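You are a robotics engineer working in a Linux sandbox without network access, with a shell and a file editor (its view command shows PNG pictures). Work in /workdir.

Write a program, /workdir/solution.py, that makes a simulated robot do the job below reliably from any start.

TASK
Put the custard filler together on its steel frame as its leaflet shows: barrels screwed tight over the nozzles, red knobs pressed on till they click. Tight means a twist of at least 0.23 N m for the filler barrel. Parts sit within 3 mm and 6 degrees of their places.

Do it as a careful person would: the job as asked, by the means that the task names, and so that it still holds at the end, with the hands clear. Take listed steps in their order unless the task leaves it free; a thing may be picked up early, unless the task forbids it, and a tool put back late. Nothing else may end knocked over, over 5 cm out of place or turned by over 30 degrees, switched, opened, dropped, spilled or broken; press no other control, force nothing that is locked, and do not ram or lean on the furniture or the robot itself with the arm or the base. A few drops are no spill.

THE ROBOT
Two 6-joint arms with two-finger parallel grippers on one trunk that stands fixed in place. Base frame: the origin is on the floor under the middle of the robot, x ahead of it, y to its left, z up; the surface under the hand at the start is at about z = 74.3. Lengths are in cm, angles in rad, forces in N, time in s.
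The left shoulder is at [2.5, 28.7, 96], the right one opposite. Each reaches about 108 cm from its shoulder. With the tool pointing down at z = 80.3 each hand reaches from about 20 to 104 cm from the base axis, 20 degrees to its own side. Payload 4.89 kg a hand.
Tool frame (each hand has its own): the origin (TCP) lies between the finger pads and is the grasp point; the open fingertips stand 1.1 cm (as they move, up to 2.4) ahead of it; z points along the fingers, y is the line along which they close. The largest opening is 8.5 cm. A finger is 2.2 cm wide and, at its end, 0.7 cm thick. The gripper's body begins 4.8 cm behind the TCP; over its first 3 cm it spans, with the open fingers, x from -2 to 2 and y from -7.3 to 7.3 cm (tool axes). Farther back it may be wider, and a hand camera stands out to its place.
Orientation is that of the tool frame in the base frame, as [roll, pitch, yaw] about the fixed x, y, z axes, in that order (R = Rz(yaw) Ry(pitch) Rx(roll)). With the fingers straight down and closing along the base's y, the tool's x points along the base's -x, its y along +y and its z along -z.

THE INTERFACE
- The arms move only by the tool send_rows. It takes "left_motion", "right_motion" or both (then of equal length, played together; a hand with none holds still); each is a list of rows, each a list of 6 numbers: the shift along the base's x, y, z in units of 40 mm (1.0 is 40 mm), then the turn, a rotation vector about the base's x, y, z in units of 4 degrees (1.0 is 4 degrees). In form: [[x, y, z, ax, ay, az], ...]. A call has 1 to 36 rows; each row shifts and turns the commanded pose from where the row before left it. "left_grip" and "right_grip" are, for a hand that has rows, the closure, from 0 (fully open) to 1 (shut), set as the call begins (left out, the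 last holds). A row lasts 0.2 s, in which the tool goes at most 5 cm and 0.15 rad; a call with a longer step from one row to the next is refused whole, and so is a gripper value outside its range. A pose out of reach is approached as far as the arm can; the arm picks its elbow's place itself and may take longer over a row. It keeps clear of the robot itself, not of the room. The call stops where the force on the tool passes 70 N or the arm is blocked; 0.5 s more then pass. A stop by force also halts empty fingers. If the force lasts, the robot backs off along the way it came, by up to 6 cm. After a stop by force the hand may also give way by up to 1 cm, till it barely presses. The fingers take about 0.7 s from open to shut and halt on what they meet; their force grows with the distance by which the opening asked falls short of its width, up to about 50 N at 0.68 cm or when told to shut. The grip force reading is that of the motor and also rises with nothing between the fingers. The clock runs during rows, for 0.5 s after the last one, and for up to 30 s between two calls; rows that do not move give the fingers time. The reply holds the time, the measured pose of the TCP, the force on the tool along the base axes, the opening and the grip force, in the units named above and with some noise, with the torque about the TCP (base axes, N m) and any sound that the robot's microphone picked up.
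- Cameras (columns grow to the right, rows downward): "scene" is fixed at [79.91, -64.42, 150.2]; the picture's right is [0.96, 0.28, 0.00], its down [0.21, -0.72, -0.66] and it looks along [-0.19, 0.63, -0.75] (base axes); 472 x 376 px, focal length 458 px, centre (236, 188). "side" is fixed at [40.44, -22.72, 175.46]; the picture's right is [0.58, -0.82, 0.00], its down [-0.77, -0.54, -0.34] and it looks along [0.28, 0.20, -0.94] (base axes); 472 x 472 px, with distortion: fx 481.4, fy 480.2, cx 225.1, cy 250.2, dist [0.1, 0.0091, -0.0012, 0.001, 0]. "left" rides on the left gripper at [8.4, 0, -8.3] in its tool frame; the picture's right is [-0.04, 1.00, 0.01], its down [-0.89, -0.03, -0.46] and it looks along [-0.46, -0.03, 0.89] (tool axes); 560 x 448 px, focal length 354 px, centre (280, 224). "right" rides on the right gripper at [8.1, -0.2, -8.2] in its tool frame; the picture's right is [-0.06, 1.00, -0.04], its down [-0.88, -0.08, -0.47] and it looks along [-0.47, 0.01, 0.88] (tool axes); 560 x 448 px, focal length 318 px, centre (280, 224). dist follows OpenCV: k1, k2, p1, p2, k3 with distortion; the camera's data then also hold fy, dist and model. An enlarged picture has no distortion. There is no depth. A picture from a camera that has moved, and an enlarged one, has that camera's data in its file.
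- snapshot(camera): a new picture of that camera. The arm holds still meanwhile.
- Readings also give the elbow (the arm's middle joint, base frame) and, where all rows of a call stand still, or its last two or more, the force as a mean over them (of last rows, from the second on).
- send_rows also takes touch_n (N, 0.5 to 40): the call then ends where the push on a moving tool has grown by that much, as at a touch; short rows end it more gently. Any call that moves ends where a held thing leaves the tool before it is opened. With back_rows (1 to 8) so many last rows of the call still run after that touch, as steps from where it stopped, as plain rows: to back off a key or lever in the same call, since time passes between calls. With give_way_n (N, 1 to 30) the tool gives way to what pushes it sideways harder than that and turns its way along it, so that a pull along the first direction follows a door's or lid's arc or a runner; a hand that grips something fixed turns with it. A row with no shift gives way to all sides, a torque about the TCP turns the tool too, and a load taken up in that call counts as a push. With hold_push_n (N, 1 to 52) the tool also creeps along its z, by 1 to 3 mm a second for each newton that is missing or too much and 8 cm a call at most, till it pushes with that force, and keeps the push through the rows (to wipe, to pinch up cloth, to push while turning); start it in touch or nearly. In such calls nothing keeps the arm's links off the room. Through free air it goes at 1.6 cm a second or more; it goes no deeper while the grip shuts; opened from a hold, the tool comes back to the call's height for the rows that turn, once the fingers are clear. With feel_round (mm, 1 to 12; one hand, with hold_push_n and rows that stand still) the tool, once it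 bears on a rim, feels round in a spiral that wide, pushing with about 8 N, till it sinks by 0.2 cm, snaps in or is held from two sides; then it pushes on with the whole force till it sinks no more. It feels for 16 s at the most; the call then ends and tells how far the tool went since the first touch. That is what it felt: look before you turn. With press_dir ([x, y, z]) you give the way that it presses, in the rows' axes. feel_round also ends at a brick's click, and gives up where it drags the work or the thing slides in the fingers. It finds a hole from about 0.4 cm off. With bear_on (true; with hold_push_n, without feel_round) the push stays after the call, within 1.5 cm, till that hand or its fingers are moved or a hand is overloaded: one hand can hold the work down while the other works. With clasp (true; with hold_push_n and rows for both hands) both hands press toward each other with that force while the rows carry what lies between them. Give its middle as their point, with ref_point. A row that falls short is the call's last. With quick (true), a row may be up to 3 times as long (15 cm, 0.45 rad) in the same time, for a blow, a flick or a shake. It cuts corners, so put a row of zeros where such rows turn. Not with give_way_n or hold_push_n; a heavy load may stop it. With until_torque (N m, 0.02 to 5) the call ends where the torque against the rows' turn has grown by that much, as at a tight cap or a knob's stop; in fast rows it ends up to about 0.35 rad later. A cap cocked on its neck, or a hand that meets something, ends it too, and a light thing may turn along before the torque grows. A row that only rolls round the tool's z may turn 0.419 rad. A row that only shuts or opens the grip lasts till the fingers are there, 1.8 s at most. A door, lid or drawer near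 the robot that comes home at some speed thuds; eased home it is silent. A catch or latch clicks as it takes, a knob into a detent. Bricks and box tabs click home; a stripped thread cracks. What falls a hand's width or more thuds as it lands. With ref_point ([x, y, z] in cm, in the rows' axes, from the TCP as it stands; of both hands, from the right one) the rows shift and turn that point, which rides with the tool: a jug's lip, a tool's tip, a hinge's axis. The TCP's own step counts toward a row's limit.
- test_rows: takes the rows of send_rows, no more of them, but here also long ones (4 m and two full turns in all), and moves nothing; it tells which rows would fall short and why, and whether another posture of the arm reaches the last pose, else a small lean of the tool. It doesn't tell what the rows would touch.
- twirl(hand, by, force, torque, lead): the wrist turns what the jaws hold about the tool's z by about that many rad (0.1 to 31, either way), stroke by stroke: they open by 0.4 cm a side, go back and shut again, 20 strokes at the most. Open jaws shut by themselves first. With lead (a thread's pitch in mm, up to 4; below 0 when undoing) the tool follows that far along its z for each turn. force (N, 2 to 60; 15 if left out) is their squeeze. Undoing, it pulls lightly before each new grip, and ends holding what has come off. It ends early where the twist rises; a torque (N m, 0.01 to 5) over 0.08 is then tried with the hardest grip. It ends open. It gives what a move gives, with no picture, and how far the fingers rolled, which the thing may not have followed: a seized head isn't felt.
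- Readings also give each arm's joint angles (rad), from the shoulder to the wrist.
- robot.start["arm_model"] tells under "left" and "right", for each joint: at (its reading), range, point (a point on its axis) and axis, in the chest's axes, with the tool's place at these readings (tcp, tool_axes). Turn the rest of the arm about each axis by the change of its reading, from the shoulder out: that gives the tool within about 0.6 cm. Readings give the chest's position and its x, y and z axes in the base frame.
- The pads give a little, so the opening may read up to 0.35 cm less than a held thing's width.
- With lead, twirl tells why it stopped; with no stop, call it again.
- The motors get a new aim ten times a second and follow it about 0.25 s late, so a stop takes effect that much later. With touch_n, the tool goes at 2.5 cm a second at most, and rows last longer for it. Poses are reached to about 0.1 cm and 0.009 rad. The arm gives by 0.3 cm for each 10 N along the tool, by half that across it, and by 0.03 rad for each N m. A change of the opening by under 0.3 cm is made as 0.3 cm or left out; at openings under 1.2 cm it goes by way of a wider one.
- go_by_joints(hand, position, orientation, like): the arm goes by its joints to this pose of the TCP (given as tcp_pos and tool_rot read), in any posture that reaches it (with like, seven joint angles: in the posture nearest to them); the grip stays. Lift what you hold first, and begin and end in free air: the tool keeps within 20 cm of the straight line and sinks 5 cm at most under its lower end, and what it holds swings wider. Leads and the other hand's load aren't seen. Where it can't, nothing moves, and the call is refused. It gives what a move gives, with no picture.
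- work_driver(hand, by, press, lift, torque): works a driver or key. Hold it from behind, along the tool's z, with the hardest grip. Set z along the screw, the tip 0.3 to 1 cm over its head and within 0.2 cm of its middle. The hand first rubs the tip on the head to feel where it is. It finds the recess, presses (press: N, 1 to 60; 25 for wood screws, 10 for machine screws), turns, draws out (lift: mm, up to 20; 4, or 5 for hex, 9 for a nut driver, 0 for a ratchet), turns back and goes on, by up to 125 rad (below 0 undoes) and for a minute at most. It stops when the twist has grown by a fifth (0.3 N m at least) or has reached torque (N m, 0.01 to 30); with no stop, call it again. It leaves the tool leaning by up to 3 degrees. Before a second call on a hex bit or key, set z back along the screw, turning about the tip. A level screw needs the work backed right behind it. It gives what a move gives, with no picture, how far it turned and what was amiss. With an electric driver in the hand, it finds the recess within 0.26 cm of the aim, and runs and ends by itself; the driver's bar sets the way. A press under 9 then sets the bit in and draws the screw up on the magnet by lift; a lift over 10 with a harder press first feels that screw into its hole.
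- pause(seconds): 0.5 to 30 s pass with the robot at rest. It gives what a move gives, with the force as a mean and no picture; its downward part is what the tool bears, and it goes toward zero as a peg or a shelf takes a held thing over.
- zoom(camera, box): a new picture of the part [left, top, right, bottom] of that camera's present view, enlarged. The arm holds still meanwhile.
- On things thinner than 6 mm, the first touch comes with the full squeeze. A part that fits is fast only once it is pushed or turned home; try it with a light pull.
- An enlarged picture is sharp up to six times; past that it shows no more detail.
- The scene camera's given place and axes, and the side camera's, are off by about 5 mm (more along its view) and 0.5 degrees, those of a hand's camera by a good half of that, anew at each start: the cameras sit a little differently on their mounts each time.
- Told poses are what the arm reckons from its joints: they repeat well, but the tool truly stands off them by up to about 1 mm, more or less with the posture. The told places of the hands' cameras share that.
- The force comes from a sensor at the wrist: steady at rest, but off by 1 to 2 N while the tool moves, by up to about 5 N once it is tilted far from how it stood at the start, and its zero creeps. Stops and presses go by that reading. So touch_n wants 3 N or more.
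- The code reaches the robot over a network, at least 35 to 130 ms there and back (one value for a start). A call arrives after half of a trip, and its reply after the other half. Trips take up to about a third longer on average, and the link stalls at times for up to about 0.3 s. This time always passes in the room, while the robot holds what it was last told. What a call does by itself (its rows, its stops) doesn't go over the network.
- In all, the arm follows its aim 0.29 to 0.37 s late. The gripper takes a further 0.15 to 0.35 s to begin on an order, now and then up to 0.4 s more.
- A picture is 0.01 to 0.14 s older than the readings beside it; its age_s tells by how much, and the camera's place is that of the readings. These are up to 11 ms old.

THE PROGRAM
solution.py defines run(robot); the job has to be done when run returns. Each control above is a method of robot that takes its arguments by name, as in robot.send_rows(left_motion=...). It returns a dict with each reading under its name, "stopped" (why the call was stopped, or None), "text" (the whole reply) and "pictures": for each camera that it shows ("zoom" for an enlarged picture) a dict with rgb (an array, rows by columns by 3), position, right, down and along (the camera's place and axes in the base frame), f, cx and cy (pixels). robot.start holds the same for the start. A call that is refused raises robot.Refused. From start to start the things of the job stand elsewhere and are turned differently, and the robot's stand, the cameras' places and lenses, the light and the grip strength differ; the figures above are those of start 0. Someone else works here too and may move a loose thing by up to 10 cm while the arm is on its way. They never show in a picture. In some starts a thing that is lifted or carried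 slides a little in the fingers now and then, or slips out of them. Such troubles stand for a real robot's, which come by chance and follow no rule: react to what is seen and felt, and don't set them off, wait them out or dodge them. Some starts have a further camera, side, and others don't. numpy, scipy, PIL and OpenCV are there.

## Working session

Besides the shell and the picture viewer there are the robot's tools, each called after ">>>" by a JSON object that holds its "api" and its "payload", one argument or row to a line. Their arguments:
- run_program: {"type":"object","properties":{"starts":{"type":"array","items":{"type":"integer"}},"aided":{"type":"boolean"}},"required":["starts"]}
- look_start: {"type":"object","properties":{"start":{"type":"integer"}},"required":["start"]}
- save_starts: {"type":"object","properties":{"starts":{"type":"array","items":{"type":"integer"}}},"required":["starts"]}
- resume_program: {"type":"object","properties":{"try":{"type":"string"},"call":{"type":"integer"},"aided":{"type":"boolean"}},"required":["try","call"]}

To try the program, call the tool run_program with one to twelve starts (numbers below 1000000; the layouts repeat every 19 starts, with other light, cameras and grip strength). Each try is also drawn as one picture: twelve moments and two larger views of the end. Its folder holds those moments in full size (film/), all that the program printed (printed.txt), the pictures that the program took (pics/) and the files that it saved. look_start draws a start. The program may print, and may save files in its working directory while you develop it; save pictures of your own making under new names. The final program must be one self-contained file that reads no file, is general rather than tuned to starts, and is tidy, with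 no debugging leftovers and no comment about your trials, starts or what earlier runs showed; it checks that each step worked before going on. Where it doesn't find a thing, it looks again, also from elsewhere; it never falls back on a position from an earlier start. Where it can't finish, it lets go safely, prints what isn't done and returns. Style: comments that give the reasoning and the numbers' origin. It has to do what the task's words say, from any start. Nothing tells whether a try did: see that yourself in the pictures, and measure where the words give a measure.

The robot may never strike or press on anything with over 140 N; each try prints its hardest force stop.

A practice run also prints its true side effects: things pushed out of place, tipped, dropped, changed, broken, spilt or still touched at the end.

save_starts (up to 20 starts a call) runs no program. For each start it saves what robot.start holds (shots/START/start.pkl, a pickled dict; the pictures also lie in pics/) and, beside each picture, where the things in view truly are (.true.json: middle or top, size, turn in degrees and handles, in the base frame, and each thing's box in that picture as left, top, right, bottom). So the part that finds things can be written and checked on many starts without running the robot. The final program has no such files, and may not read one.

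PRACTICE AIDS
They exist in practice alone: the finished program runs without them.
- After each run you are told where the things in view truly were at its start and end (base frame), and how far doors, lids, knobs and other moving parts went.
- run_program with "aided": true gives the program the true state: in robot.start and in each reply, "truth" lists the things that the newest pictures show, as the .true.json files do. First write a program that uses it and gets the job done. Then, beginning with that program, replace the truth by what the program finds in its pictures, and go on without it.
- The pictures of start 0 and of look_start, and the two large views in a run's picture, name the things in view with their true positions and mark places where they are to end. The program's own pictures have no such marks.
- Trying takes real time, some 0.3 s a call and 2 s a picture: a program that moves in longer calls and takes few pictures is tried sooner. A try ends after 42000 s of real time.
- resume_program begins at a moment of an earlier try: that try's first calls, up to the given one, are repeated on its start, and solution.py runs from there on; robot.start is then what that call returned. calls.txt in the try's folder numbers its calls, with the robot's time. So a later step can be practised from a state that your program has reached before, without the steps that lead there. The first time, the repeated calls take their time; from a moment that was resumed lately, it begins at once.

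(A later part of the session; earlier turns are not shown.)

```bash
cd /workdir && cat src/50_job.py
```

```text
# ------------------------------------------------------------------------------------- job

class Unfinished(Exception):
    """The job can't go on."""


BENCH_GUESS = 74.3  # the data sheet's bench height; it only aims the first look
TWIST = 0.45  # N m: about twice the 0.23 that counts as tight
TOUCH = 6  # N: well over the force sensor's error on the move


class Job:
    """The steps of the job, each with its check."""

    def __init__(self, robot):
        self.robot, self.world = robot, World()
        self.left, self.right = (Arm(robot, name, self.world) for name in ("left", "right"))
        self.world.scene = Camera(robot, "scene", self.world)

    # Looking

    def find_frame(self):
        """Looks for the frame ahead of the hands, which start on either side of the work."""
        ahead = np.array([72, (self.left.pose[1, 3] + self.right.pose[1, 3]) / 2 + 3, BENCH_GUESS + BOSS_TOP])
        for x, y, slant in ((0, 0, 0.45), (0, 0, 0.2), (5, -15, 0.45), (10, 0, 0.6), (-10, 0, 0.2), (0, 8, 0.45)):
            around = ahead + [x, y, 0]
            self.left.look_at(around, 55, [slant, 0, -1], 0)
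            for camera in (self.left.camera, self.world.scene):
                self.world.frame = find_frame(camera.view(around, 48), around)
                if self.world.frame:
                    return
        raise Unfinished("the frame is not to be seen")

    def calibrate(self):
        """Shows the frame to each camera, to those on the hands from all round; returns the views."""
        world, views = self.world, []
        top = world.spot(0, 0, BOSS_TOP)
        for arm in world.arms:
            for heading, x, y, distance in ((0, 0.1, 0, 36), (0, 0.7, 0.3, 26), (60, 0, 0.6, 25),
                                            (130, -0.3, 0.1, 26), (-60, 0.3, -0.6, 25), (-130, 0.1, -0.1, 26)):
                if arm.look_at(top, distance, world.frame.pose[:3, :3] @ [x, y, -1], world.frame.yaw + heading):
                    views.append(arm.camera.view(top, 21))
            if arm is self.left:
                arm.park()
                views.append(world.scene.view(world.frame.middle, 24))
        world.frame = calibrate(world.frame, views)
        if (likeness(world.frame, views, []) or 0) < 0.7:
            raise Unfinished("the cameras don't agree on where the frame is")
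        return views

    def look(self, target, distance, span, ray=-UP):
        """A view by the arm on that side, or by the one that is out already; none if neither can."""
        for arm in sorted(self.world.arms, key=lambda arm: abs(target[1] - arm.parking[1, 3]) + 25 * arm.parked):
            if arm.look_at(target, distance, ray, self.world.frame.yaw):
                return [arm.camera.view(target, span)]
        return []

    def sweep(self, xs, distance, ray=-UP):
        """Overlapping views of the whole bench, from the right to the left."""
        return [view for row, y in enumerate((-38, -19, 0, 19, 38)) for x in xs[::(-1) ** row]
                for view in self.look(self.world.spot(x, y), distance, 42, ray)]

    def survey(self):
        world = self.world
        self.find_frame()
        # Until the leaflet is seen, an oversized one stands in for it.
        stand_in = Thing("leaflet", world.frame.pose @ shift([15, -2, 0]) @ pitched(30), 1.25)
        world.things = [stand_in]
        views = self.calibrate() + self.sweep((-17, 10), 46)
        world.things = []
        world.find_leaflet(views)
        world.things = world.things or [stand_in]
        world.find_missing(views)

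    def further_views(self):
        """Ever wider rounds of views: where a thing went missing, the whole bench, then aslant."""
        if self.world.last_seen is not None:
            yield [view for ray in ([0.3, 0.25, -1], [-0.1, -0.3, -1])
                   for view in self.look(self.world.last_seen, 36, 36, ray)]
        yield self.sweep((-17, 10), 46)
        yield self.sweep((-28, -4, 22), 42, [0.7, 0, -1])
        for y in (0.8, -0.8):
            yield self.sweep((-10, 14), 40, [-0.3, y, -1])

    def look_for(self, kind):
        """Looks until a loose part of that kind, and all that just went missing, is on the map."""
        world, views = self.world, []
        for more in self.further_views():
            views += more
            world.strike_off(views)
            world.find_seated(kind, views)
            world.find_missing(views)
            if not world.missing[kind]:
                break
        world.last_seen = None
        if world.empty_seats(kind) and not world.loose(kind):
            raise Unfinished(f"a {kind} is not to be found")

    def watch(self, arm, part, span):
        """Makes sure that a part and its neighbours still are where they were, and refines its place."""
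        views = [arm.camera.view(part.middle, span)]
        for thing in self.world.strike_off(views):
            raise Setback(f"a {thing.kind} is no longer where it was")
        found, score = self.world.refit(part, views)
        if score and score > least_likeness(found):
            part.pose = found.pose

    def both_views(self, arm, part):
        return [camera.view(part.middle, 2 * part.radius + 4) for camera in (arm.camera, self.world.scene)]

    def measure_held(self, arm):
        """Finds how the part sits between the pads; returns how far it had slid or swung along them."""
        part, solids = arm.held.moved(arm.pose), self.world.solids()
        views = self.both_views(arm, part)
        pads = arm.pose @ shift((fingertip(arm.width) - 0.6) * UP)
        found = best = part
        best_score = least_likeness(part)
        for wide in (1, 4, 4, 2):
            found = fit(found, views, solids, (0.15 * wide, 0.03, 0.15 * wide), (0.5, 2 * wide, 0.5), pads)
            score = likeness(found, views, solids) or 0
            if score > best_score + 0.015:
                best, best_score = found, score
        arm.grip = arm.grip._replace(held=best.moved(np.linalg.inv(arm.pose)))
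        return length(best.skin - part.skin).max()

    def in_place(self, arm, part, within):
        """Whether a seated part is seen within so many cm of its place on the map, and upright."""
        views, solids = self.both_views(arm, part), self.world.solids(but=[part])
        found = fit(part, views, solids, (0.1, 0.1, 0.3), (1.5, 1.5, 0.3))
        return bool((likeness(found, views, solids) or 0) > least_likeness(part)
                    and length(found.middle - part.middle) < within and found.tilt < 5)

    # Handling

    def reach(self, arm, grip, way):
        """Brings the open fingers around a part; false if they meet something on the way."""
        part, planned = way.site, way.site.pose
        tool, near, hover = way.empty
        arm.tried.append(tool)
        arm.other.park()
        arm.set_opening(grip.opening)
        arm.go(hover, SETTLE)

        def checked(pose, span):
            if not part.seated:
                self.watch(arm, part, span)
            if length(part.skin - part.at(planned).skin).max() > 0.5:
                raise Setback(f"the {part.kind} isn't quite where it was")
            return part.pose @ np.linalg.inv(planned) @ pose

        near = checked(near, 28)
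        arm.way_back = [hover]
        arm.line(near, rest=SETTLE)
        tool = checked(tool, 2 * part.radius + 4)
        arm.way_back = [near, hover]
        return not arm.line(tool, 0.45, SETTLE, touch_n=TOUCH)

    def fetch(self, plan):
        arm, part, planned = plan.arm, plan.pick.site, plan.pick.site.pose
        if not self.reach(arm, plan.grip, plan.pick):
            raise Setback(f"the fingers met something beside the {part.kind}")
        arm.set_opening(0)
        # The pads give by up to 0.35 cm.
        if not -0.45 < arm.width - plan.grip.width < 0.3:
            arm.set_opening(plan.grip.opening)
            self.world.lose(part)
            raise Setback(f"the fingers missed the {part.kind}")
        self.world.things.remove(part)
        arm.grip = plan.grip
        arm.way_back = list(part.pose @ np.linalg.inv(planned) @ plan.pick.loaded[1:])
        arm.back_out()

    def lower(self, arm, part, tool, entry):
        """Lowers the held part by feel toward the tool's pose; true if it gets deep enough."""
        def height():
            return arm.pose[2, 3] - tool[2, 3]

        def sink(start):
            arm.line(shift((tool[2, 3] - 0.6 - start[2, 3]) * UP) @ start, 0.2, touch_n=TOUCH)

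        for _ in range(2):  # the second move takes out what the first one missed
            arm.line(shift((entry + 0.5) * UP) @ tool, 0.45, SETTLE, touch_n=TOUCH)
        sink(tool)
        if part.seated and height() > entry - 0.35:  # it stands on the rim
            arm.call(self.robot.send_rows, hold_push_n=9, feel_round=4, press_dir=[0, 0, -1],
                     **{f"{arm.name}_motion": [[0] * 6] * 5})
            sink(arm.pose)
        deep_enough = slide_of(part) + 0.3
        if (0 if part.kind == "piston" else deep_enough) < height() < entry - 0.35:
            arm.push_down(tool[2, 3], PARTS[part.kind].push)
        return height() < (min(deep_enough, entry - 0.35) if part.seated else deep_enough)

    def deliver(self, arm, goals):
        """Takes the held part to the handiest of the goals and leaves it there."""
        world, kind, clicks = self.world, arm.held.kind, arm.clicks
        way = way_to_any(arm, arm.grip, goals, world.solids())
        if way is None:
            raise Setback(f"the {kind} can't be set down in this grip")
        part, place = way.site, way.loaded[0] @ arm.held.pose
        entry = part.seated * (PARTS[kind].entry - PARTS[kind].rest) * part.scale
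        arm.tried.append(way.loaded[0])
        arm.go(way.loaded[-1])
        arm.way_back = [way.loaded[-1]]
        for _ in range(5):
            arm.line(shift((entry + 2.2) * UP) @ place @ np.linalg.inv(arm.held.pose), 1.0, SETTLE)
            # After a large correction the part is measured again before it is lowered.
            if self.measure_held(arm) < 0.4 and self.lower(arm, part, place @ np.linalg.inv(arm.held.pose), entry):
                break
        else:
            raise Setback(f"the {kind} doesn't go into its place")
        opening, arm.grip, arm.tried = arm.grip.opening, None, []
        world.things.append(part)
        arm.way_back = list(arm.pose @ np.linalg.inv(way.empty[0]) @ way.empty[1:])
        arm.set_opening(opening)
        arm.back_out()
        if not part.seated:
            self.watch(arm, part, 2 * part.radius + 8)
        elif kind == "piston":  # if the fingers slid down its rod, it still stands high
            part.fast = self.in_place(arm, part, 0.18)
        elif not self.in_place(arm, part, 0.3):
            world.lose(part)
            raise Setback(f"the {kind} didn't stay in its place")
        elif kind == "knob":
            part.fast = arm.clicks > clicks

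    def handier_way(self, part, grip):
        """The arm that gets at a seated part more easily, and its way there."""
        ways = [(arm, way_to(arm, grip, part, self.world.solids(but=[part]))) for arm in self.world.arms]
        if not any(way for _, way in ways):
            raise Unfinished(f"neither hand gets at the {part.kind}")
        return min(filter(all, ways), key=lambda pair: pair[0].parked + pair[1].cost)

    def tighten(self, barrel):
        """Screws a barrel down until the wrist feels the twist, and sees that it went all the way."""
        grip = grip_on("barrel", barrel.scale, HOLDS["barrel"][1], 0, 0.8)
        arm, way = self.handier_way(barrel, grip)
        if not self.reach(arm, grip, way):
            raise Setback("the fingers met the barrel's rim")
        # The collar sinks by 7 mm in under three turns, so the thread's pitch is 2.5 mm.
        for _ in range(3):
            reply = arm.call(self.robot.twirl, hand=arm.name, by=24, force=30, torque=TWIST, lead=2.5)
            if reply["stopped"]:
                break
        arm.set_opening(grip.opening)
        arm.back_out()
        barrel.pose[2, 3] = self.world.bench + PARTS["barrel"].home * barrel.scale
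        if "torque asked for" not in (reply["stopped"] or ""):
            raise Setback("the barrel isn't tight yet")
        if not self.in_place(arm, barrel, 0.25):
            raise Setback("the barrel jammed on its thread")
        barrel.fast = True

    def press(self, part):
        """Presses a piston or a knob home with the shut fingertips; a knob has to click."""
        top = part.shape.skin[:, 2].max()
        grip = grip_on(part.kind, part.scale, (top + 0.3, 0, 0, 0), 0, 0)
        arm, way = self.handier_way(part, grip)
        self.reach(arm, grip, way)
        clicks = arm.clicks
        # The level asked for a knob is out of its reach, so only its click or the force ends the push.
        arm.push_down(way.empty[0][2, 3] - (0.8 if part.kind == "knob" else 0.3), PARTS[part.kind].push)
        arm.back_out()
        part.pose[2, 3] = self.world.bench + PARTS[part.kind].home * part.scale
        if not self.in_place(arm, part, 0.28):
            self.world.lose(part)
            raise Setback(f"the {part.kind} isn't in its place after the press")
        if part.kind == "knob" and arm.clicks == clicks:
            raise Setback("the knob didn't click")
        part.fast = True

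    # Choosing what to do

    def plan_shift(self, part):
        """A plan, and its goals, to lay a part where it can be taken straight to its seat later."""
        world = self.world
        solids, seats = world.solids(but=[part]), world.empty_seats(part.kind)
        later = world.solids_at(part.kind, but=[part])
        places = free_places(world, part, solids + later)
        handy = (place for place in places if plan_move(world, place, seats, later, EASY))
        for goals in (list(itertools.islice(handy, 5)), places):
            plan = goals and plan_move(world, part, goals, solids)
            if plan:
                return plan, goals
        return None, None

    def boxed_in(self):
        """A loose part so near the frame that it would be much harder to take in its turn than now."""
        world = self.world
        for part in (part for kind in PARTS for part in world.loose(kind)):
            if world.frame.distance(part.skin, 12).min() < 12:
                later = plan_move(world, part, [part], world.solids_at(part.kind, but=[part]))
                if plan_move(world, part, [part], world.solids(but=[part]), later.cost - EASY if later else np.inf):
                    yield part

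    def mount_one(self, kind):
        """Seats the handiest part of a kind or, if all lie awkwardly, lays one out better."""
        world = self.world
        seats = world.empty_seats(kind)
        options = [(plan_move(world, part, seats, world.solids(but=[part])), seats) for part in world.loose(kind)]
        if not any(plan and plan.cost < EASY + 1 for plan, _ in options):
            options += [self.plan_shift(part) for part in world.loose(kind)]
        options = [(plan.cost + EASY * (goals is not seats), plan, goals) for plan, goals in options if plan]
        if not options:
            raise Unfinished(f"no {kind} can be taken without knocking something")
        _, plan, goals = min(options, key=lambda option: option[0])
        self.fetch(plan)
        self.deliver(plan.arm, goals)

    def get_clear(self):
        """Draws the hands out from among the things and lays down what they still hold."""
        for arm in self.world.arms:
            arm.back_out()
            if arm.held:
                self.deliver(arm, free_places(self.world, arm.held.moved(arm.pose), self.world.solids()))

    def work_on(self, kind):
        """Does what is left of the leaflet's step for that kind of part."""
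        world = self.world
        self.get_clear()
        if world.last_seen is not None or world.missing[kind]:
            self.look_for(kind)
        for part in self.boxed_in():
            plan, goals = self.plan_shift(part)
            if plan:
                self.fetch(plan)
                self.deliver(plan.arm, goals)
        while world.undone(kind):
            slack = [part for part in world.seated() if not part.fast]
            if slack:
                (self.tighten if kind == "barrel" else self.press)(slack[0])
            elif world.loose(kind):
                self.mount_one(kind)
            else:
                self.look_for(kind)

    def assemble(self):
        self.survey()
        for kind in PARTS:
            for _ in range(12):
                try:
                    self.work_on(kind)
                    break
                except Setback as setback:
                    print(f"Trying again: {setback}.")
            else:
                raise Unfinished(f"too many setbacks with the {kind}s")

    def finish(self):
        for step in (self.get_clear, self.get_clear, self.left.park, self.right.park):
            try:
                step()
            except Setback as setback:
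                print(f"While getting clear: {setback}.")


def run(robot):
    job = Job(robot)
    try:
        job.assemble()
    except (Unfinished, Setback) as reason:
        print(f"Giving up: {reason}.")
    job.finish()
    undone = [f"{job.world.undone(kind)} x {kind}" for kind in PARTS if job.world.undone(kind)]
    print("Not done: " + ", ".join(undone) if undone else "The custard filler is together.")
```

```bash
cd /workdir && cat src/10_shapes.py
```

```text
"""Puts the custard filler together: nozzles, barrels, pistons, push bar, knobs.

Every thing is known by its shape. The hands' cameras are first calibrated on the bolted
frame, then a survey maps what lies on the bench. Each part is fetched with a grasp that is
planned against that map, measured in the fingers, lowered into its place by feel and
checked in a picture. Lengths are in cm; poses are 4 x 4 matrices in the base frame.
"""
import collections
import functools
import itertools

import cv2
import numpy as np
from scipy.ndimage import gaussian_filter1d
from scipy.optimize import least_squares
from scipy.spatial.transform import Rotation

# ----------------------------------------------------------------------------------- poses

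UP = np.array([0.0, 0.0, 1.0])
POINTING_DOWN = np.diag([-1.0, 1.0, -1.0, 1.0])


def shift(vector):
    """The pose, or stack of poses, that shifts by vector."""
    vector = np.asarray(vector, float)
    pose = np.tile(np.eye(4), vector.shape[:-1] + (1, 1))
    pose[..., :3, 3] = vector
    return pose


def turn(vector):
    """The pose, or stack of poses, that turns by a rotation vector."""
    vector = np.asarray(vector, float)
    pose = np.tile(np.eye(4), vector.shape[:-1] + (1, 1))
    matrices = Rotation.from_rotvec(vector.reshape(-1, 3)).as_matrix()
    pose[..., :3, :3] = matrices.reshape(vector.shape[:-1] + (3, 3))
    return pose


def yawed(degrees):
    return turn(np.multiply.outer(np.radians(degrees), UP))


def pitched(degrees):
    return turn(np.multiply.outer(np.radians(degrees), [0.0, 1.0, 0.0]))


def carry(pose, points):
    """Points (n x 3) moved by a pose, or by each of a stack of poses."""
    return points @ np.swapaxes(pose[..., :3, :3], -1, -2) + pose[..., None, :3, 3]


def turn_between(start, end):
    """The rotation vector, in base axes, that turns one pose into another."""
    relative = end[..., :3, :3] @ np.swapaxes(start[..., :3, :3], -1, -2)
    return Rotation.from_matrix(relative).as_rotvec()


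def length(vector):
    return np.linalg.norm(vector, axis=-1)


def unit(vector):
    return vector / np.maximum(length(vector), 1e-9)[..., None]


def degrees_between(a, b):
    return np.degrees(np.arccos(np.clip(np.sum(unit(a) * unit(b), -1), -1, 1)))


def spaced(start, end, step):
    """Evenly spread points between two ends, at most step apart, half a step in."""
    start, end = np.asarray(start, float), np.asarray(end, float)
    count = max(1, int(np.ceil(length(end - start) / step)))
    return start + np.outer((np.arange(count) + 0.5) / count, end - start)


def grid(*axes):
    return np.array(list(itertools.product(*axes)), float)


# ---------------------------------------------------------------------------------- shapes

class Shape:
    """A rigid body made of boxes and of a turned profile that stands at each centre.

    profile: (height, radius) along the outside; rings: (height, radius) of circles that show
    as edges; boxes: (middle, size); marks: for each colour, points that show in it.
    """

    def __init__(self, profile=(), rings=(), boxes=(), centres=((0, 0),), marks=None, step=0.25):
        self.bands = [(a, b) for a, b in zip(profile, profile[1:]) if b[0] > a[0]]
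        self.rings = rings
        self.boxes = [(np.array(mid, float), np.array(size) / 2) for mid, size in boxes]
        self.centres = np.array([(x, y, 0.0) for x, y in centres])
        self.marks, self.step = marks or {}, step
        self.skin, self.creases = self._skin(), self._creases()
        self.middle = (self.skin.min(0) + self.skin.max(0)) / 2
        self.half = self.skin.max(0) - self.middle

    def _skin(self):
        """Points on the surface, close enough together to test for collisions."""
        parts = []
        angles = np.radians(np.arange(0, 360, 22.5))
        for (low, high), centre in itertools.product(self.bands, self.centres):
            for z, r in np.linspace(low, high, 2 + int(high[0] - low[0])):
                parts.append(centre + np.c_[r * np.cos(angles), r * np.sin(angles), 0 * angles + z])
        for mid, half in self.boxes:
            parts.append(mid + grid(*[np.linspace(-h, h, 2 + int(2 * h)) for h in half]))
        return np.vstack(parts)

    def distance(self, points):
        """From the surface to each point; below zero inside."""
        best = np.full(points.shape[:-1], np.inf)
        z = points[..., 2]
        for centre in self.centres if self.bands else ():
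            r = np.hypot(points[..., 0] - centre[0], points[..., 1] - centre[1])
            for (z0, r0), (z1, r1) in self.bands:
                side = r - r0 - (r1 - r0) * np.clip((z - z0) / (z1 - z0), 0, 1)
                end = np.maximum(z0 - z, z - z1)
                corner = np.sqrt(side * side + end * end)
                best = np.minimum(best, np.where((side > 0) & (end > 0), corner,
                                                 np.maximum(side, end)))
        for mid, half in self.boxes:
            over = np.abs(points - mid) - half
            best = np.minimum(best, length(np.maximum(over, 0)) + np.minimum(over.max(-1), 0))
        return best

    def hides(self, points, eye):
        """Whether the line from each point to the eye cuts more than a hair into the body."""
        hair = 0.015
        rays = eye - points + 1e-9
        hidden = np.zeros(len(points), bool)
        for mid, half in self.boxes:
            faces = (mid + np.multiply.outer([-1, 1], half - hair)[:, None] - points) / rays
            hidden |= np.maximum(faces.min(0).max(1), 0) < np.minimum(faces.max(0).min(1), 1)
        for centre in self.centres if self.bands else ():
            z0, r0, z1, r1 = np.reshape(self.bands, (-1, 4)).T[:, :, None]
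            (x, y, z), (dx, dy, dz) = (points - centre).T, rays.T
            slope = (r1 - r0) / (z1 - z0)
            r, dr = r0 - hair + slope * (z - z0), slope * dz
            first, last = np.sort(np.clip([(z0 + hair - z) / dz, (z1 - hair - z) / dz], 0, 1), 0)
            # Along the ray, the squared distance from the axis less the squared radius is a parabola.
            vertex = (r * dr - x * dx - y * dy) / (dx * dx + dy * dy - dr * dr)
            t = np.array([first, last, np.clip(vertex, first, last)])
            hidden |= np.any((np.hypot(x + t * dx, y + t * dy) < r + t * dr) & (first < last), (0, 1))
        return hidden

    def faces(self, points, eye):
        """Whether the eye sees each surface point from over 25 degrees, and so well inside the outline."""
        return (self.distance(points + 0.3 * unit(eye - points)) > 0.13) & ~self.hides(points, eye)

    def _creases(self):
        """Points on the rings and box edges, each followed by its direction (n x 6)."""
        parts = []
        for (z, r), centre in itertools.product(self.rings, self.centres):
            a = np.linspace(0, 2 * np.pi, max(10, int(2 * np.pi * r / self.step)), endpoint=False)
            ring = centre + np.c_[r * np.cos(a), r * np.sin(a), 0 * a + z]
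            parts.append(np.c_[ring, -np.sin(a), np.cos(a), 0 * a])
        for (mid, half), axis in itertools.product(self.boxes, range(3)):
            for signs in grid([0], (-1, 1), (-1, 1)):
                along, edge = np.eye(3)[axis], mid + np.roll(signs, axis) * half
                line = spaced(edge - along * half, edge + along * half, 2 * self.step)
                parts.append(np.c_[line, np.tile(along, (len(line), 1))])
        return np.vstack(parts)

    def outline(self, eye):
        """The edges that an eye sees, as points and directions."""
        parts = [self.creases]
        for ((z0, r0), (z1, r1)), centre in itertools.product(self.bands, self.centres):
            x, y, z = eye - centre
            # A cone's flank is seen edge-on where its normal is square to the line of sight.
            cosine = (r0 + (r1 - r0) * (z - z0) / (z1 - z0)) / max(np.hypot(x, y), 1e-6)
            # Seen from nearly above, a flank looks short and gets fewer points.
            step = self.step * length(eye - centre) / max(np.hypot(x, y), 1e-6)
            for sign in (-1, 1) if abs(cosine) < 1 and z1 - z0 > step / 2 else ():
                angle = np.arctan2(y, x) + sign * np.arccos(cosine)
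                out = np.array([np.cos(angle), np.sin(angle), 0])
                low, high = centre + r0 * out + z0 * UP, centre + r1 * out + z1 * UP
                line = spaced(low, high, step)
                parts.append(np.c_[line, np.tile(unit(high - low), (len(line), 1))])
        edges = np.vstack(parts)
        points, rays = edges[:, :3], unit(eye - edges[:, :3])
        shown = ~self.hides(points, eye) & (np.abs(np.sum(rays * edges[:, 3:], 1)) < 0.985)
        return points[shown], edges[shown, 3:]

    @functools.lru_cache(maxsize=None)
    def sketch(self, side):
        """Up to 90 points of the outline from about that side, in random order."""
        points, directions = self.outline(self.middle + 45 * unit(np.array(side, float)))
        some = np.random.default_rng(0).permutation(len(points))[:90]
        return points[some], directions[some]


def circle(radius, heights):
    angles = np.radians(np.arange(0, 360, 45))
    return np.array([(radius * np.cos(a), radius * np.sin(a), z) for z in heights for a in angles])


# Sizes are measured in close pictures of a kit whose seats are 7.04 apart. A kit's parts all
# scale alike, by some percent, and the frame gives that scale. Each origin is at the foot.
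PITCH, BOSS_TOP = 7.04, 6.18
SHAPES = {
    "frame": Shape(
        profile=[(5.05, 1.38), (6.05, 1.38), (6.08, 1.3)], rings=[(6.085, 0.93), (BOSS_TOP, 1.29)],
        boxes=[((0, 0, 4.81), (6.34, 23.41, 0.48))]
        + [((0, side * 11.35, 2.46), (6.34, 0.71, 4.22)) for side in (-1, 1)]
        + [((0, side * 10.555, 0.175), (9.23, 2.21, 0.35)) for side in (-1, 1)],
        centres=[(0, -PITCH), (0, 0), (0, PITCH)]),
    "nozzle": Shape(
        profile=[(0, 0.41), (2.0, 0.84), (3.75, 0.84), (3.75, 1.31), (4.4, 1.31), (4.5, 1.22)],
        rings=[(0, 0.41), (3.78, 1.31), (4.5, 1.225), (4.5, 0.68)],
        marks={"plain": circle(1.0, [4.5])}),
    "barrel": Shape(
        profile=[(0, 2.03), (0.1, 2.13), (1.93, 2.13), (2.03, 2.08), (2.03, 1.855), (7.3, 1.85)],
        rings=[(0, 1.58), (0, 2.03), (2.03, 2.08), (2.03, 1.855), (7.3, 1.85)],
        marks={"blue": circle(2.13, [0.5, 1.4]), "plain": circle(1.85, [6.0])}),
    "piston": Shape(
        profile=[(0, 1.38), (0.12, 1.5), (2.53, 1.5), (2.53, 0.65), (7.31, 0.65), (7.31, 0.375),
                 (9.07, 0.375), (9.28, 0.2)],
        rings=[(z, 1.5) for z in (0.12, 0.6, 0.8, 1.78, 1.98, 2.53)] + [(7.31, 0.65), (9.07, 0.375)],
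        marks={"plain": circle(1.2, [2.53])}),
    "knob": Shape(
        profile=[(0, 1.04), (0.08, 1.11), (1.4, 1.11), (1.74, 0.99), (1.9, 0.6), (1.98, 0.0)],
        rings=[(0.08, 1.11), (1.74, 0.99)],
        marks={"red": np.vstack([circle(1.11, [0.8]), circle(0.6, [0, 1.9])])}),
    "bar": Shape(
        boxes=[((0, 0, 0.56), (2.62, 18.18, 1.12))], rings=[(1.12, 0.46)],
        centres=[(0, -PITCH), (0, 0), (0, PITCH)],
        marks={"plain": grid((-0.7, 0.7), (-8, -5, -2, 2, 5, 8), [1.12])}),
    "rack": Shape(
        boxes=[((0, 0, 1.5), (3.74, 16.87, 3.0))],
        marks={"blue": np.vstack([grid((-1.3, 1.3), (-7.6, -3, 3, 7.6), [3.0]),
                                  grid((-1.87, 1.87), (-7.6, -3, 3, 7.6), [1.5])])}),
    "rest": Shape(
        boxes=[((0, 0, 0.22), (3.98, 7.27, 0.44))]
        + [((0, side * 4.13, 0.71), (4.36, 0.99, 1.42)) for side in (-1, 1)],
        marks={"blue": np.vstack([grid((-1.7, 1.7), (-2, 0, 2), [0.44]),
                                  grid((-1.9, 1.9), (-4.1, 4.1), [1.42])])}),
    "mould": Shape(
        profile=[(0, 2.8), (3.2, 2.8), (3.48, 2.65)], rings=[(3.48, 2.65), (3.48, 2.29)],
        marks={"plain": circle(2.5, [3.48])}),
    # The leaflet's board, from its lower edge up; it leans back on a stand.
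    "leaflet": Shape(boxes=[((0.15, 0, 15.25), (0.3, 42.0, 30.5))], step=0.6),
}


class Thing:
    """A shape at a pose."""

    def __init__(self, kind, pose, scale, seated=False):
        self.kind, self.pose, self.scale = kind, pose, scale
        self.shape = SHAPES[kind]
        self.seated = seated  # it is in its place on the frame
        self.fast = kind in ("nozzle", "bar")  # the others have yet to be screwed or pressed home

    def at(self, pose):
        return Thing(self.kind, pose, self.scale, self.seated)

    def moved(self, motion):
        return self.at(motion @ self.pose)

    def point(self, local):
        return self.pose[:3, 3] + np.asarray(local) * self.scale @ self.pose[:3, :3].T

    def local(self, points):
        return (points - self.pose[:3, 3]) @ self.pose[:3, :3] / self.scale

    @property
    def middle(self):
        return self.point(self.shape.middle)

    @property
    def radius(self):
        return length(self.shape.half) * self.scale

    @property
    def skin(self):
        return self.point(self.shape.skin)

    @property
    def axis(self):
        return self.pose[:3, 2]

    @property
    def yaw(self):
        return np.degrees(np.arctan2(self.pose[1, 0], self.pose[0, 0]))

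    @property
    def tilt(self):
        return degrees_between(self.axis, UP)

    def distance(self, points, within):
        """Distances to the surface, worked out only where they may be under `within`."""
        local = self.local(points)
        over = np.abs(local - self.shape.middle) - self.shape.half
        result = np.maximum(np.maximum(over[..., 0], over[..., 1]), over[..., 2]) * self.scale
        near = result < within
        if near.any():
            result[near] = self.shape.distance(local[near]) * self.scale
        return result

    def overlaps(self, other):
        apart = length(self.middle - other.middle)
        if apart > self.radius + other.radius:
            return False
        return apart < 0.8 or min(self.distance(other.skin, 0).min(), other.distance(self.skin, 0).min()) < -0.25

    def resting(self, turned, height=0.0):
        """The thing so turned, resting at that height with its middle over the origin."""
        thing = self.at(turned)
        return thing.moved(shift(-np.r_[thing.middle[:2], thing.skin[:, 2].min() - height]))

    def outline(self, eye):
        points, directions = self.shape.outline(self.local(eye))
        return self.point(points), directions @ self.pose[:3, :3].T

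    def sketch(self, eye):
        side = np.round(7 * unit(self.local(eye) - self.shape.middle))
        points, directions = self.shape.sketch(tuple(side))
        return self.point(points), directions @ self.pose[:3, :3].T
```

```bash
cd /workdir && cat src/20_arm.py
```

```text
# ------------------------------------------------------------------------------------ arms

class Setback(Exception):
    """A step went wrong in a way that a new look and another try may mend."""


# Link lengths as robot.start["arm_model"] gives them. The left arm mirrors the right one.
ARM_FOOT = np.array([6.0, -42.0, 96.0])
UPPER_ARM, FOREARM, WRIST_ASIDE, WRIST_AHEAD, HAND_LENGTH = 42.5, 39.2, 13.4, 10.0, 24.2
# The joints' ranges, narrowed to keep off a stretched or folded elbow and a straight wrist.
JOINT_LOW = np.array([-1.5, -1.3, 0.22, -0.9, 0.35, -2.9])
JOINT_HIGH = np.array([1.6, 1.8, 2.55, 4.5, 2.8, 2.9])
WIDEST = 8.5
STIFFNESS = 20  # N for each cm by which the aim lies inside something firm
SETTLE = 3  # rows at rest after which the tool, which lags its aim, stands still


def fingertip(width):
    """How far the fingertips stand ahead of the TCP; the linkage swings them out as it shuts."""
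    return np.interp(width, [0, 2.0, 3.5, 5.5, 7.0, WIDEST], [2.4, 2.42, 2.34, 2.05, 1.67, 1.1])


@functools.lru_cache(maxsize=None)
def hand_balls(width):
    """The hand at an opening as balls (x, y, z, radius) in tool axes, traced from pictures."""
    inner, tip = width / 2, fingertip(width)

    def chain(xs, start, end, radius):
        count = 2 + int(length(np.subtract(end, start)) / (1.4 * radius))
        return [(x, side * y, z, radius) for y, z in np.linspace(start, end, count)
                for x in xs for side in (-1, 1)]

    knuckle = (inner + 2.55, tip - 4.9)
    balls = chain((-0.85, -0.3, 0.3, 0.85), (inner + 0.35, tip - 0.25), (inner + 0.35, tip - 3.5), 0.35)
    balls += chain((-0.5, 0.5), (inner + 0.8, tip - 1.1), (inner + 0.8, tip - 3.6), 0.52)
    balls += chain((-0.7, 0.7), (inner + 0.75, tip - 4.35), knuckle, 0.75)
    balls += chain((-0.9, 0.9), knuckle, (5.7 + 0.09 * width, -6.2 - 0.28 * width), 0.9)
    balls += chain((-1.2, 1.2), (inner + 0.75, tip - 4.5), (1.4, -7.0), 0.8)
    balls += chain([0], (0.8, -6.8), (2.3, -8.4), 2.1)
    balls += [(0, 0, z, 4.2) for z in (-13, -16, -19, -22, -25.5)]
    balls += [(-4.2, y, z, 1.7) for y in (-1.3, 1.3) for z in (-9.3, -11)]
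    balls += [(5, 0, -11.6, 1.1), (6.5, 0, -10.9, 1.1), (8.2, 0, -9.9, 2.4)]
    return np.array(balls)


class Arm:
    """One arm: its kinematics, its readings and its moves."""

    def __init__(self, robot, name, world):
        self.robot, self.name, self.world = robot, name, world
        self.mirror = np.diag([1.0, -1.0 if name == "left" else 1.0, 1.0, 1.0])
        # Drawn up and in, the arm is out of the other's way and off the wall.
        self.parking = self.mirror @ shift([26, -26, 136]) @ POINTING_DOWN @ self.mirror
        self.offset = np.zeros(3)  # from this arm's told positions to the map's
        self.grip = None  # while a part is in the fingers
        self.way_back = []  # poses that lead out from among the things
        self.tried = []  # poses at which parts were to be taken or left
        self.clicks = 0
        self.read(robot.start)
        self.aim = self.told
        self.camera = Camera(robot, name, world, self)
        world.arms.append(self)

    def read(self, reply):
        def mine(key):
            return np.array(reply[f"{self.name}_{key}"], float)

        self.told = shift(mine("tcp_pos"))
        self.told[:3, :3] = Rotation.from_euler("xyz", mine("tool_rot")).as_matrix()
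        self.joints = np.delete(mine("joint angles"), 2)  # the third reading is no real joint
        self.width = float(mine("width"))
        self.force, self.torque = mine("contact_force"), mine("ft_torque")

    @property
    def other(self):
        return next(arm for arm in self.world.arms if arm is not self)

    @property
    def pose(self):
        return shift(self.offset) @ self.told

    @property
    def held(self):
        return self.grip and self.grip.held

    @property
    def parked(self):
        return length(self.pose[:3, 3] - self.parking[:3, 3]) < 2

    def balls(self):
        hand = hand_balls(self.width)
        return np.vstack([np.c_[carry(self.pose, hand[:, :3]), hand[:, 3]], self.forward(self.joints)[1][0]])

    def solve(self, poses):
        """Joint angles for tool poses, elbow up, and whether each lies within the ranges."""
        poses = self.mirror @ poses @ self.mirror
        across, along = poses[..., :3, 0], poses[..., :3, 2]
        wrist = poses[..., :3, 3] - HAND_LENGTH * along - ARM_FOOT
        aside = WRIST_ASIDE / np.maximum(length(wrist[..., :2]), WRIST_ASIDE)
        pan = np.arctan2(wrist[..., 1], wrist[..., 0]) - np.arcsin(aside)
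        out = np.stack([np.cos(pan), np.sin(pan), 0 * pan], -1)
        slope = np.arctan2(-np.sum(along * out, -1), -along[..., 2])
        ahead = np.sum(wrist * out, -1) - WRIST_AHEAD * np.cos(slope)
        above = wrist[..., 2] + WRIST_AHEAD * np.sin(slope)
        cosine = (ahead ** 2 + above ** 2 - UPPER_ARM ** 2 - FOREARM ** 2) / (2 * UPPER_ARM * FOREARM)
        elbow = np.arccos(np.clip(cosine, -1, 1))
        lift = np.arctan2(ahead, above) - np.arctan2(FOREARM * np.sin(elbow),
                                                     UPPER_ARM + FOREARM * np.cos(elbow))
        swing = np.arccos(np.clip(np.sum(along * np.cross(UP, out), -1), -1, 1))
        back = np.sin(slope)[..., None] * UP - np.cos(slope)[..., None] * out
        roll = np.arctan2(np.sum(across * np.cross(along, back), -1), np.sum(across * back, -1))
        joints = np.stack([pan, lift, elbow, lift + elbow - slope, swing, roll], -1)
        return joints, np.all((joints > JOINT_LOW) & (joints < JOINT_HIGH), -1)

    def forward(self, joints):
        """For rows of joint angles: the tool's poses, and the links as balls."""
        pan, lift, elbow, bend, swing, roll = np.atleast_2d(joints).T[:, :, None]
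        out = np.hstack([np.cos(pan), np.sin(pan), 0 * pan])
        side, slope = np.cross(UP, out), lift + elbow - bend
        knee = ARM_FOOT + UPPER_ARM * (np.sin(lift) * out + np.cos(lift) * UP)
        first = knee + FOREARM * (np.sin(lift + elbow) * out + np.cos(lift + elbow) * UP)
        second = first + WRIST_ASIDE * side
        back = np.sin(slope) * UP - np.cos(slope) * out
        along = np.cos(swing) * side - np.sin(swing) * (np.sin(slope) * out + np.cos(slope) * UP)
        across = np.cos(roll) * back + np.sin(roll) * np.cross(along, back)
        poses = shift(second - WRIST_AHEAD * back + HAND_LENGTH * along)
        poses[:, :3, :3] = np.stack([across, np.cross(along, across), along], -1)
        links = [(ARM_FOOT + 13.8 * side, knee + 13.8 * side, 7, 6.5), (knee, knee + 7 * side, 2, 6.5),
                 (knee, first, 9, 4.8), (first - 1.5 * side, second, 4, 4.8),
                 (second + 1.5 * back, second - 5 * back, 2, 4.8)]
        balls = [np.c_[(a + t * (b - a)) @ self.mirror[:3, :3], 0 * pan + radius]
                 for a, b, count, radius in links for t in np.linspace(0, 1, count)]
        return self.mirror @ poses @ self.mirror, np.stack(balls, 1)

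    def link_room(self, joints, solids, floor, other_pose):
        """The least free space between the links and the room, the robot's stand or the other arm."""
        poses, links = self.forward(joints)
        body = hand_balls(WIDEST)
        body = np.vstack([body[body[:, 3] > 2], [(0, 0, -3, 7.5)]])
        hand = carry(poses, body[:, :3])
        other = self.other.forward(self.other.solve(other_pose)[0])[1][0]
        other = np.vstack([other, np.c_[carry(other_pose, body[:, :3]), body[:, 3]]])
        centres, radii = np.hstack([links[..., :3], hand]), np.r_[links[0, :, 3], body[:, 3]]
        to_other = length(centres[:, :, None] - other[:, :3]) - other[:, 3] - radii[:, None] - 2
        # The stand: a slab up to x = 20 and z = 80 that bears a mast between the arms.
        to_stand = np.minimum(np.maximum(centres[..., 0] - 20, centres[..., 2] - 80),
                              length(centres[..., :2] - [-3, 0]) - 8) - radii
        to_self = (length(hand[:, :, None] - links[:, None, :18, :3])
                   - links[0, :18, 3] - body[:, 3:])
        to_room = self.world.room(links[..., :3], links[0, :, 3], solids, floor, 3.0) - 0.7
        return np.min([to_other.min((1, 2)), to_stand.min(1), to_self.min((1, 2)),
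                       to_room.min(1)], 0)

    def travel_room(self, joints):
        """The least free space round the loaded hand and round the links, above all loose things (n x 2)."""
        balls, solids = hand_balls(self.width), self.world.solids()
        if self.held:
            balls = np.vstack([balls, np.pad(self.held.skin, ((0, 0), (0, 1)))])
        hand = self.world.room(carry(self.forward(joints)[0], balls[:, :3]), balls[:, 3], solids, TALLEST)
        return np.c_[hand.min(-1), self.link_room(joints, solids, TALLEST, self.other.pose)]

    def rows_through(self, poses):
        """Rows, in the interface's units of 4 cm and 4 degrees, from the last aim through poses."""
        poses = np.concatenate([self.aim[None], shift(-self.offset) @ poses])
        return np.c_[np.diff(poses[:, :3, 3], axis=0),
                     np.degrees(turn_between(poses[:-1], poses[1:]))] / 4

    def can_follow(self, poses):
        """Asks the robot, which knows its own body best."""
        keep = np.unique(np.linspace(0, len(poses) - 1, 36).round().astype(int))
        rows = self.rows_through(poses[keep]).tolist()
        try:
            return "short" not in self.robot.test_rows(**{f"{self.name}_motion": rows})["text"]
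        except self.robot.Refused:
            return False

    def call(self, control, aim=None, **arguments):
        """Works a control. Unless it ran through to a known aim, the tool's own pose is the new aim."""
        try:
            reply = control(**arguments)
        except self.robot.Refused as refusal:
            raise Setback(f"the robot refused a move: {refusal}") from refusal
        for arm in self.world.arms:
            arm.read(reply)
        short = "out of reach" in reply["text"]
        self.aim = self.told if aim is None or reply["stopped"] or short else aim
        self.clicks += any(line.startswith("heard") and ("snap" in line or "click" in line)
                           for line in reply["text"].splitlines())
        # The thinnest place on any part is a piston's pin, 0.75 cm across.
        if self.held and self.width < 0.35:
            self.world.lose(self.held.moved(self.pose))
            kind, self.grip = self.held.kind, None
            raise Setback(f"the {kind} slipped out")
        if short:
            raise Setback(f"the {self.name} arm fell short")
        return reply

    def send(self, poses, rest=0, **options):
        """Moves through poses, one a row, and stands for `rest` rows more. True if it felt a touch."""
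        poses = np.concatenate([poses] + [poses[-1:]] * rest)
        for part in np.array_split(poses, int(np.ceil(len(poses) / 36))):
            options[f"{self.name}_motion"] = self.rows_through(part).tolist()
            stopped = self.call(self.robot.send_rows, shift(-self.offset) @ part[-1], **options)["stopped"]
            if stopped and "as much as was asked" in stopped:
                return True
            if stopped:
                self.call(self.robot.pause, seconds=1)  # emptied fingers need time to shut
                raise Setback(f"the {self.name} arm {stopped}")
        if rest:
            self.aim = self.told  # so the next move makes up for what this one missed
        return False

    def line(self, goal, step=1.5, rest=0, **options):
        """Moves the tool straight to a pose, by `step` cm a row."""
        return self.send(between(shift(self.offset) @ self.aim, goal, step), rest, **options)

    def set_opening(self, width):
        grip = {f"{self.name}_grip": float(np.clip(1 - width / WIDEST, 0, 1))}
        self.send((shift(self.offset) @ self.aim)[None], **grip)

    def push_down(self, level, limit):
        """Pushes in steps until something clicks, the tool bottoms near the level or the force is at the limit."""
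        unloaded, clicks = self.force, self.clicks
        for _ in range(25):
            load, before = self.force - unloaded, self.pose[2, 3] - level
            step = min(np.clip(before, 0.35, 0.9), (limit - load[2]) / STIFFNESS)
            if step < 0.1 or before < -0.25:
                return
            # Yielding to the side load lets the part find the middle of its guide.
            self.line(shift(self.offset + np.r_[0.015 * load[:2], -step]) @ self.aim, 0.25)
            left = self.pose[2, 3] - level
            if self.clicks > clicks or before - 0.06 < left < 0.2:
                return

    def back_out(self):
        while self.way_back:
            self.line(self.way_back[0], rest=SETTLE * (len(self.way_back) == 1 and not self.held))
            self.way_back.pop(0)

    def routes(self, goal):
        """Ways through joint space to the goal's angles, the lowest and shortest first."""
        start = self.joints
        # Tipping the shoulder back lifts the hand; the wrist's counter-turn keeps its attitude.
        raised = np.array([0, -1.0, 0, -1.0, 0, 0])
        drawn_in = np.array([0.25, -1.0, 1.0, 0, 0, 0])
        yield [start, goal]
        for lift in (0.04, 0.08, 0.13, 0.19, 0.26, 0.35):
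            yield [start, (start + goal) / 2 + lift * raised, goal]
            yield [start, start + lift * raised, goal]
            yield [start, goal + lift * raised, goal]
            yield [start, start + lift * raised, goal + lift * raised, goal]
            yield [start, start + lift * drawn_in, goal + lift * drawn_in, goal]
        draw = np.random.default_rng(0)
        for _ in range(60):
            via = (start + goal) / 2 + 0.3 * raised + draw.normal(0, 0.3, 6)
            yield [start, start + draw.uniform(0, 0.15) * raised, via,
                   goal + draw.uniform(0, 0.15) * raised, goal]

    def pace(self, corners):
        """Joint angles, one set a row, along a route; it starts and ends gently."""
        fine = np.vstack([np.linspace(a, b, 40) for a, b in zip(corners, corners[1:])])
        poses = self.forward(fine)[0]
        # A row may go 5 cm and 0.15 rad; a loaded hand is given more time.
        effort = np.maximum(length(np.diff(poses[:, :3, 3], axis=0)) / (3.2 if self.held else 4.4),
                            length(turn_between(poses[:-1], poses[1:])) / 0.13)
        done = np.r_[0, np.cumsum(effort + 1e-9)]
        steps = np.r_[0.3, 0.6, np.ones(max(0, int(np.ceil(done[-1] - 1.8)))), 0.6, 0.3]
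        marks = np.cumsum(steps) / steps.sum() * done[-1]
        return np.stack([np.interp(marks, done, column) for column in fine.T], 1)

    def route_to(self, goal):
        """Poses that lead to the goal and keep 1.2 cm clear of everything on the map; or None."""
        ends = np.array([self.joints, self.solve(goal)[0]])
        room_at_ends = self.travel_room(ends)
        low, high = np.minimum(JOINT_LOW, self.joints), np.maximum(JOINT_HIGH, self.joints)

        def is_free(joints):
            # From an end that is itself closer than that, the hand only has to draw off by degrees.
            near_ends = room_at_ends - 0.1 + [8, 0] * np.abs(joints[:, None] - ends).max(-1, keepdims=True)
            return np.all(self.travel_room(joints) > np.minimum(1.2, near_ends.min(1)))

        for corners in self.routes(ends[1]):
            joints = self.pace(corners)
            halves = (np.vstack([self.joints, joints[:-1]]) + joints) / 2
            if np.all((joints > low - 0.02) & (joints < high + 0.02)) and is_free(joints) and is_free(halves):
                poses = self.forward(joints)[0]
                if self.can_follow(poses):
                    return poses
        return None

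    def go(self, goal, rest=0):
        route = self.route_to(goal)
        if route is None:
            raise Setback(f"no free way for the {self.name} arm")
        self.send(route, rest)

    def park(self):
        if not self.parked:
            self.go(self.parking)

    def look_at(self, target, distance, ray=-UP, heading=None):
        """Brings the camera to see a point from as near that distance and ray as it can, if it can."""
        self.other.park()
        # The point is aimed 13 degrees above the picture's middle, where no finger hides it.
        sight = self.camera.mount @ turn([np.radians(13), 0, 0])
        slants = [(0, 0)] + list(itertools.product((8, 16, 24, 32, 42, 52), range(0, 360, 30)))
        slant, bearing, spin, farther = np.array([
            s + rest for s in slants
            for rest in itertools.product(range(-180, 180, 20), (1.0, 1.2, 1.45, 1.8))]).T
        sights = (shift(target) @ yawed(bearing) @ pitched(slant) @ yawed(spin - bearing)
                  @ POINTING_DOWN @ shift(np.outer(-distance * farther, UP)))
        poses = sights @ np.linalg.inv(sight)
        joints, reached = self.solve(poses)
        cost = degrees_between(sights[:, :3, 2], np.asarray(ray)) + 50 * (farther - 1)
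        if heading is None:
            cost += 6 * np.abs(joints - self.joints).max(1)
        else:
            cost += 0.3 * degrees_between(poses[:, :3, 1], yawed(heading)[:3, 1])
        order = [i for i in np.argsort(cost) if reached[i]]
        for start in range(0, len(order), 40):
            batch = np.array(order[start:start + 40])
            for i in batch[self.travel_room(joints[batch]).min(1) > 1.4][:2]:
                route = self.route_to(poses[i])
                if route is not None:
                    self.send(route, SETTLE)
                    return True
        return False


def between(start, end, step):
    """Poses along the straight way after start up to end, at most step cm and 0.1 rad apart."""
    way, twist = end[:3, 3] - start[:3, 3], turn_between(start, end)
    count = max(1, int(np.ceil(max(length(way) / step, length(twist) / 0.1))))
    share = np.arange(1, count + 1)[:, None] / count
    poses = turn(share * twist) @ start
    poses[:, :3, 3] = start[:3, 3] + share * way
    return poses
```

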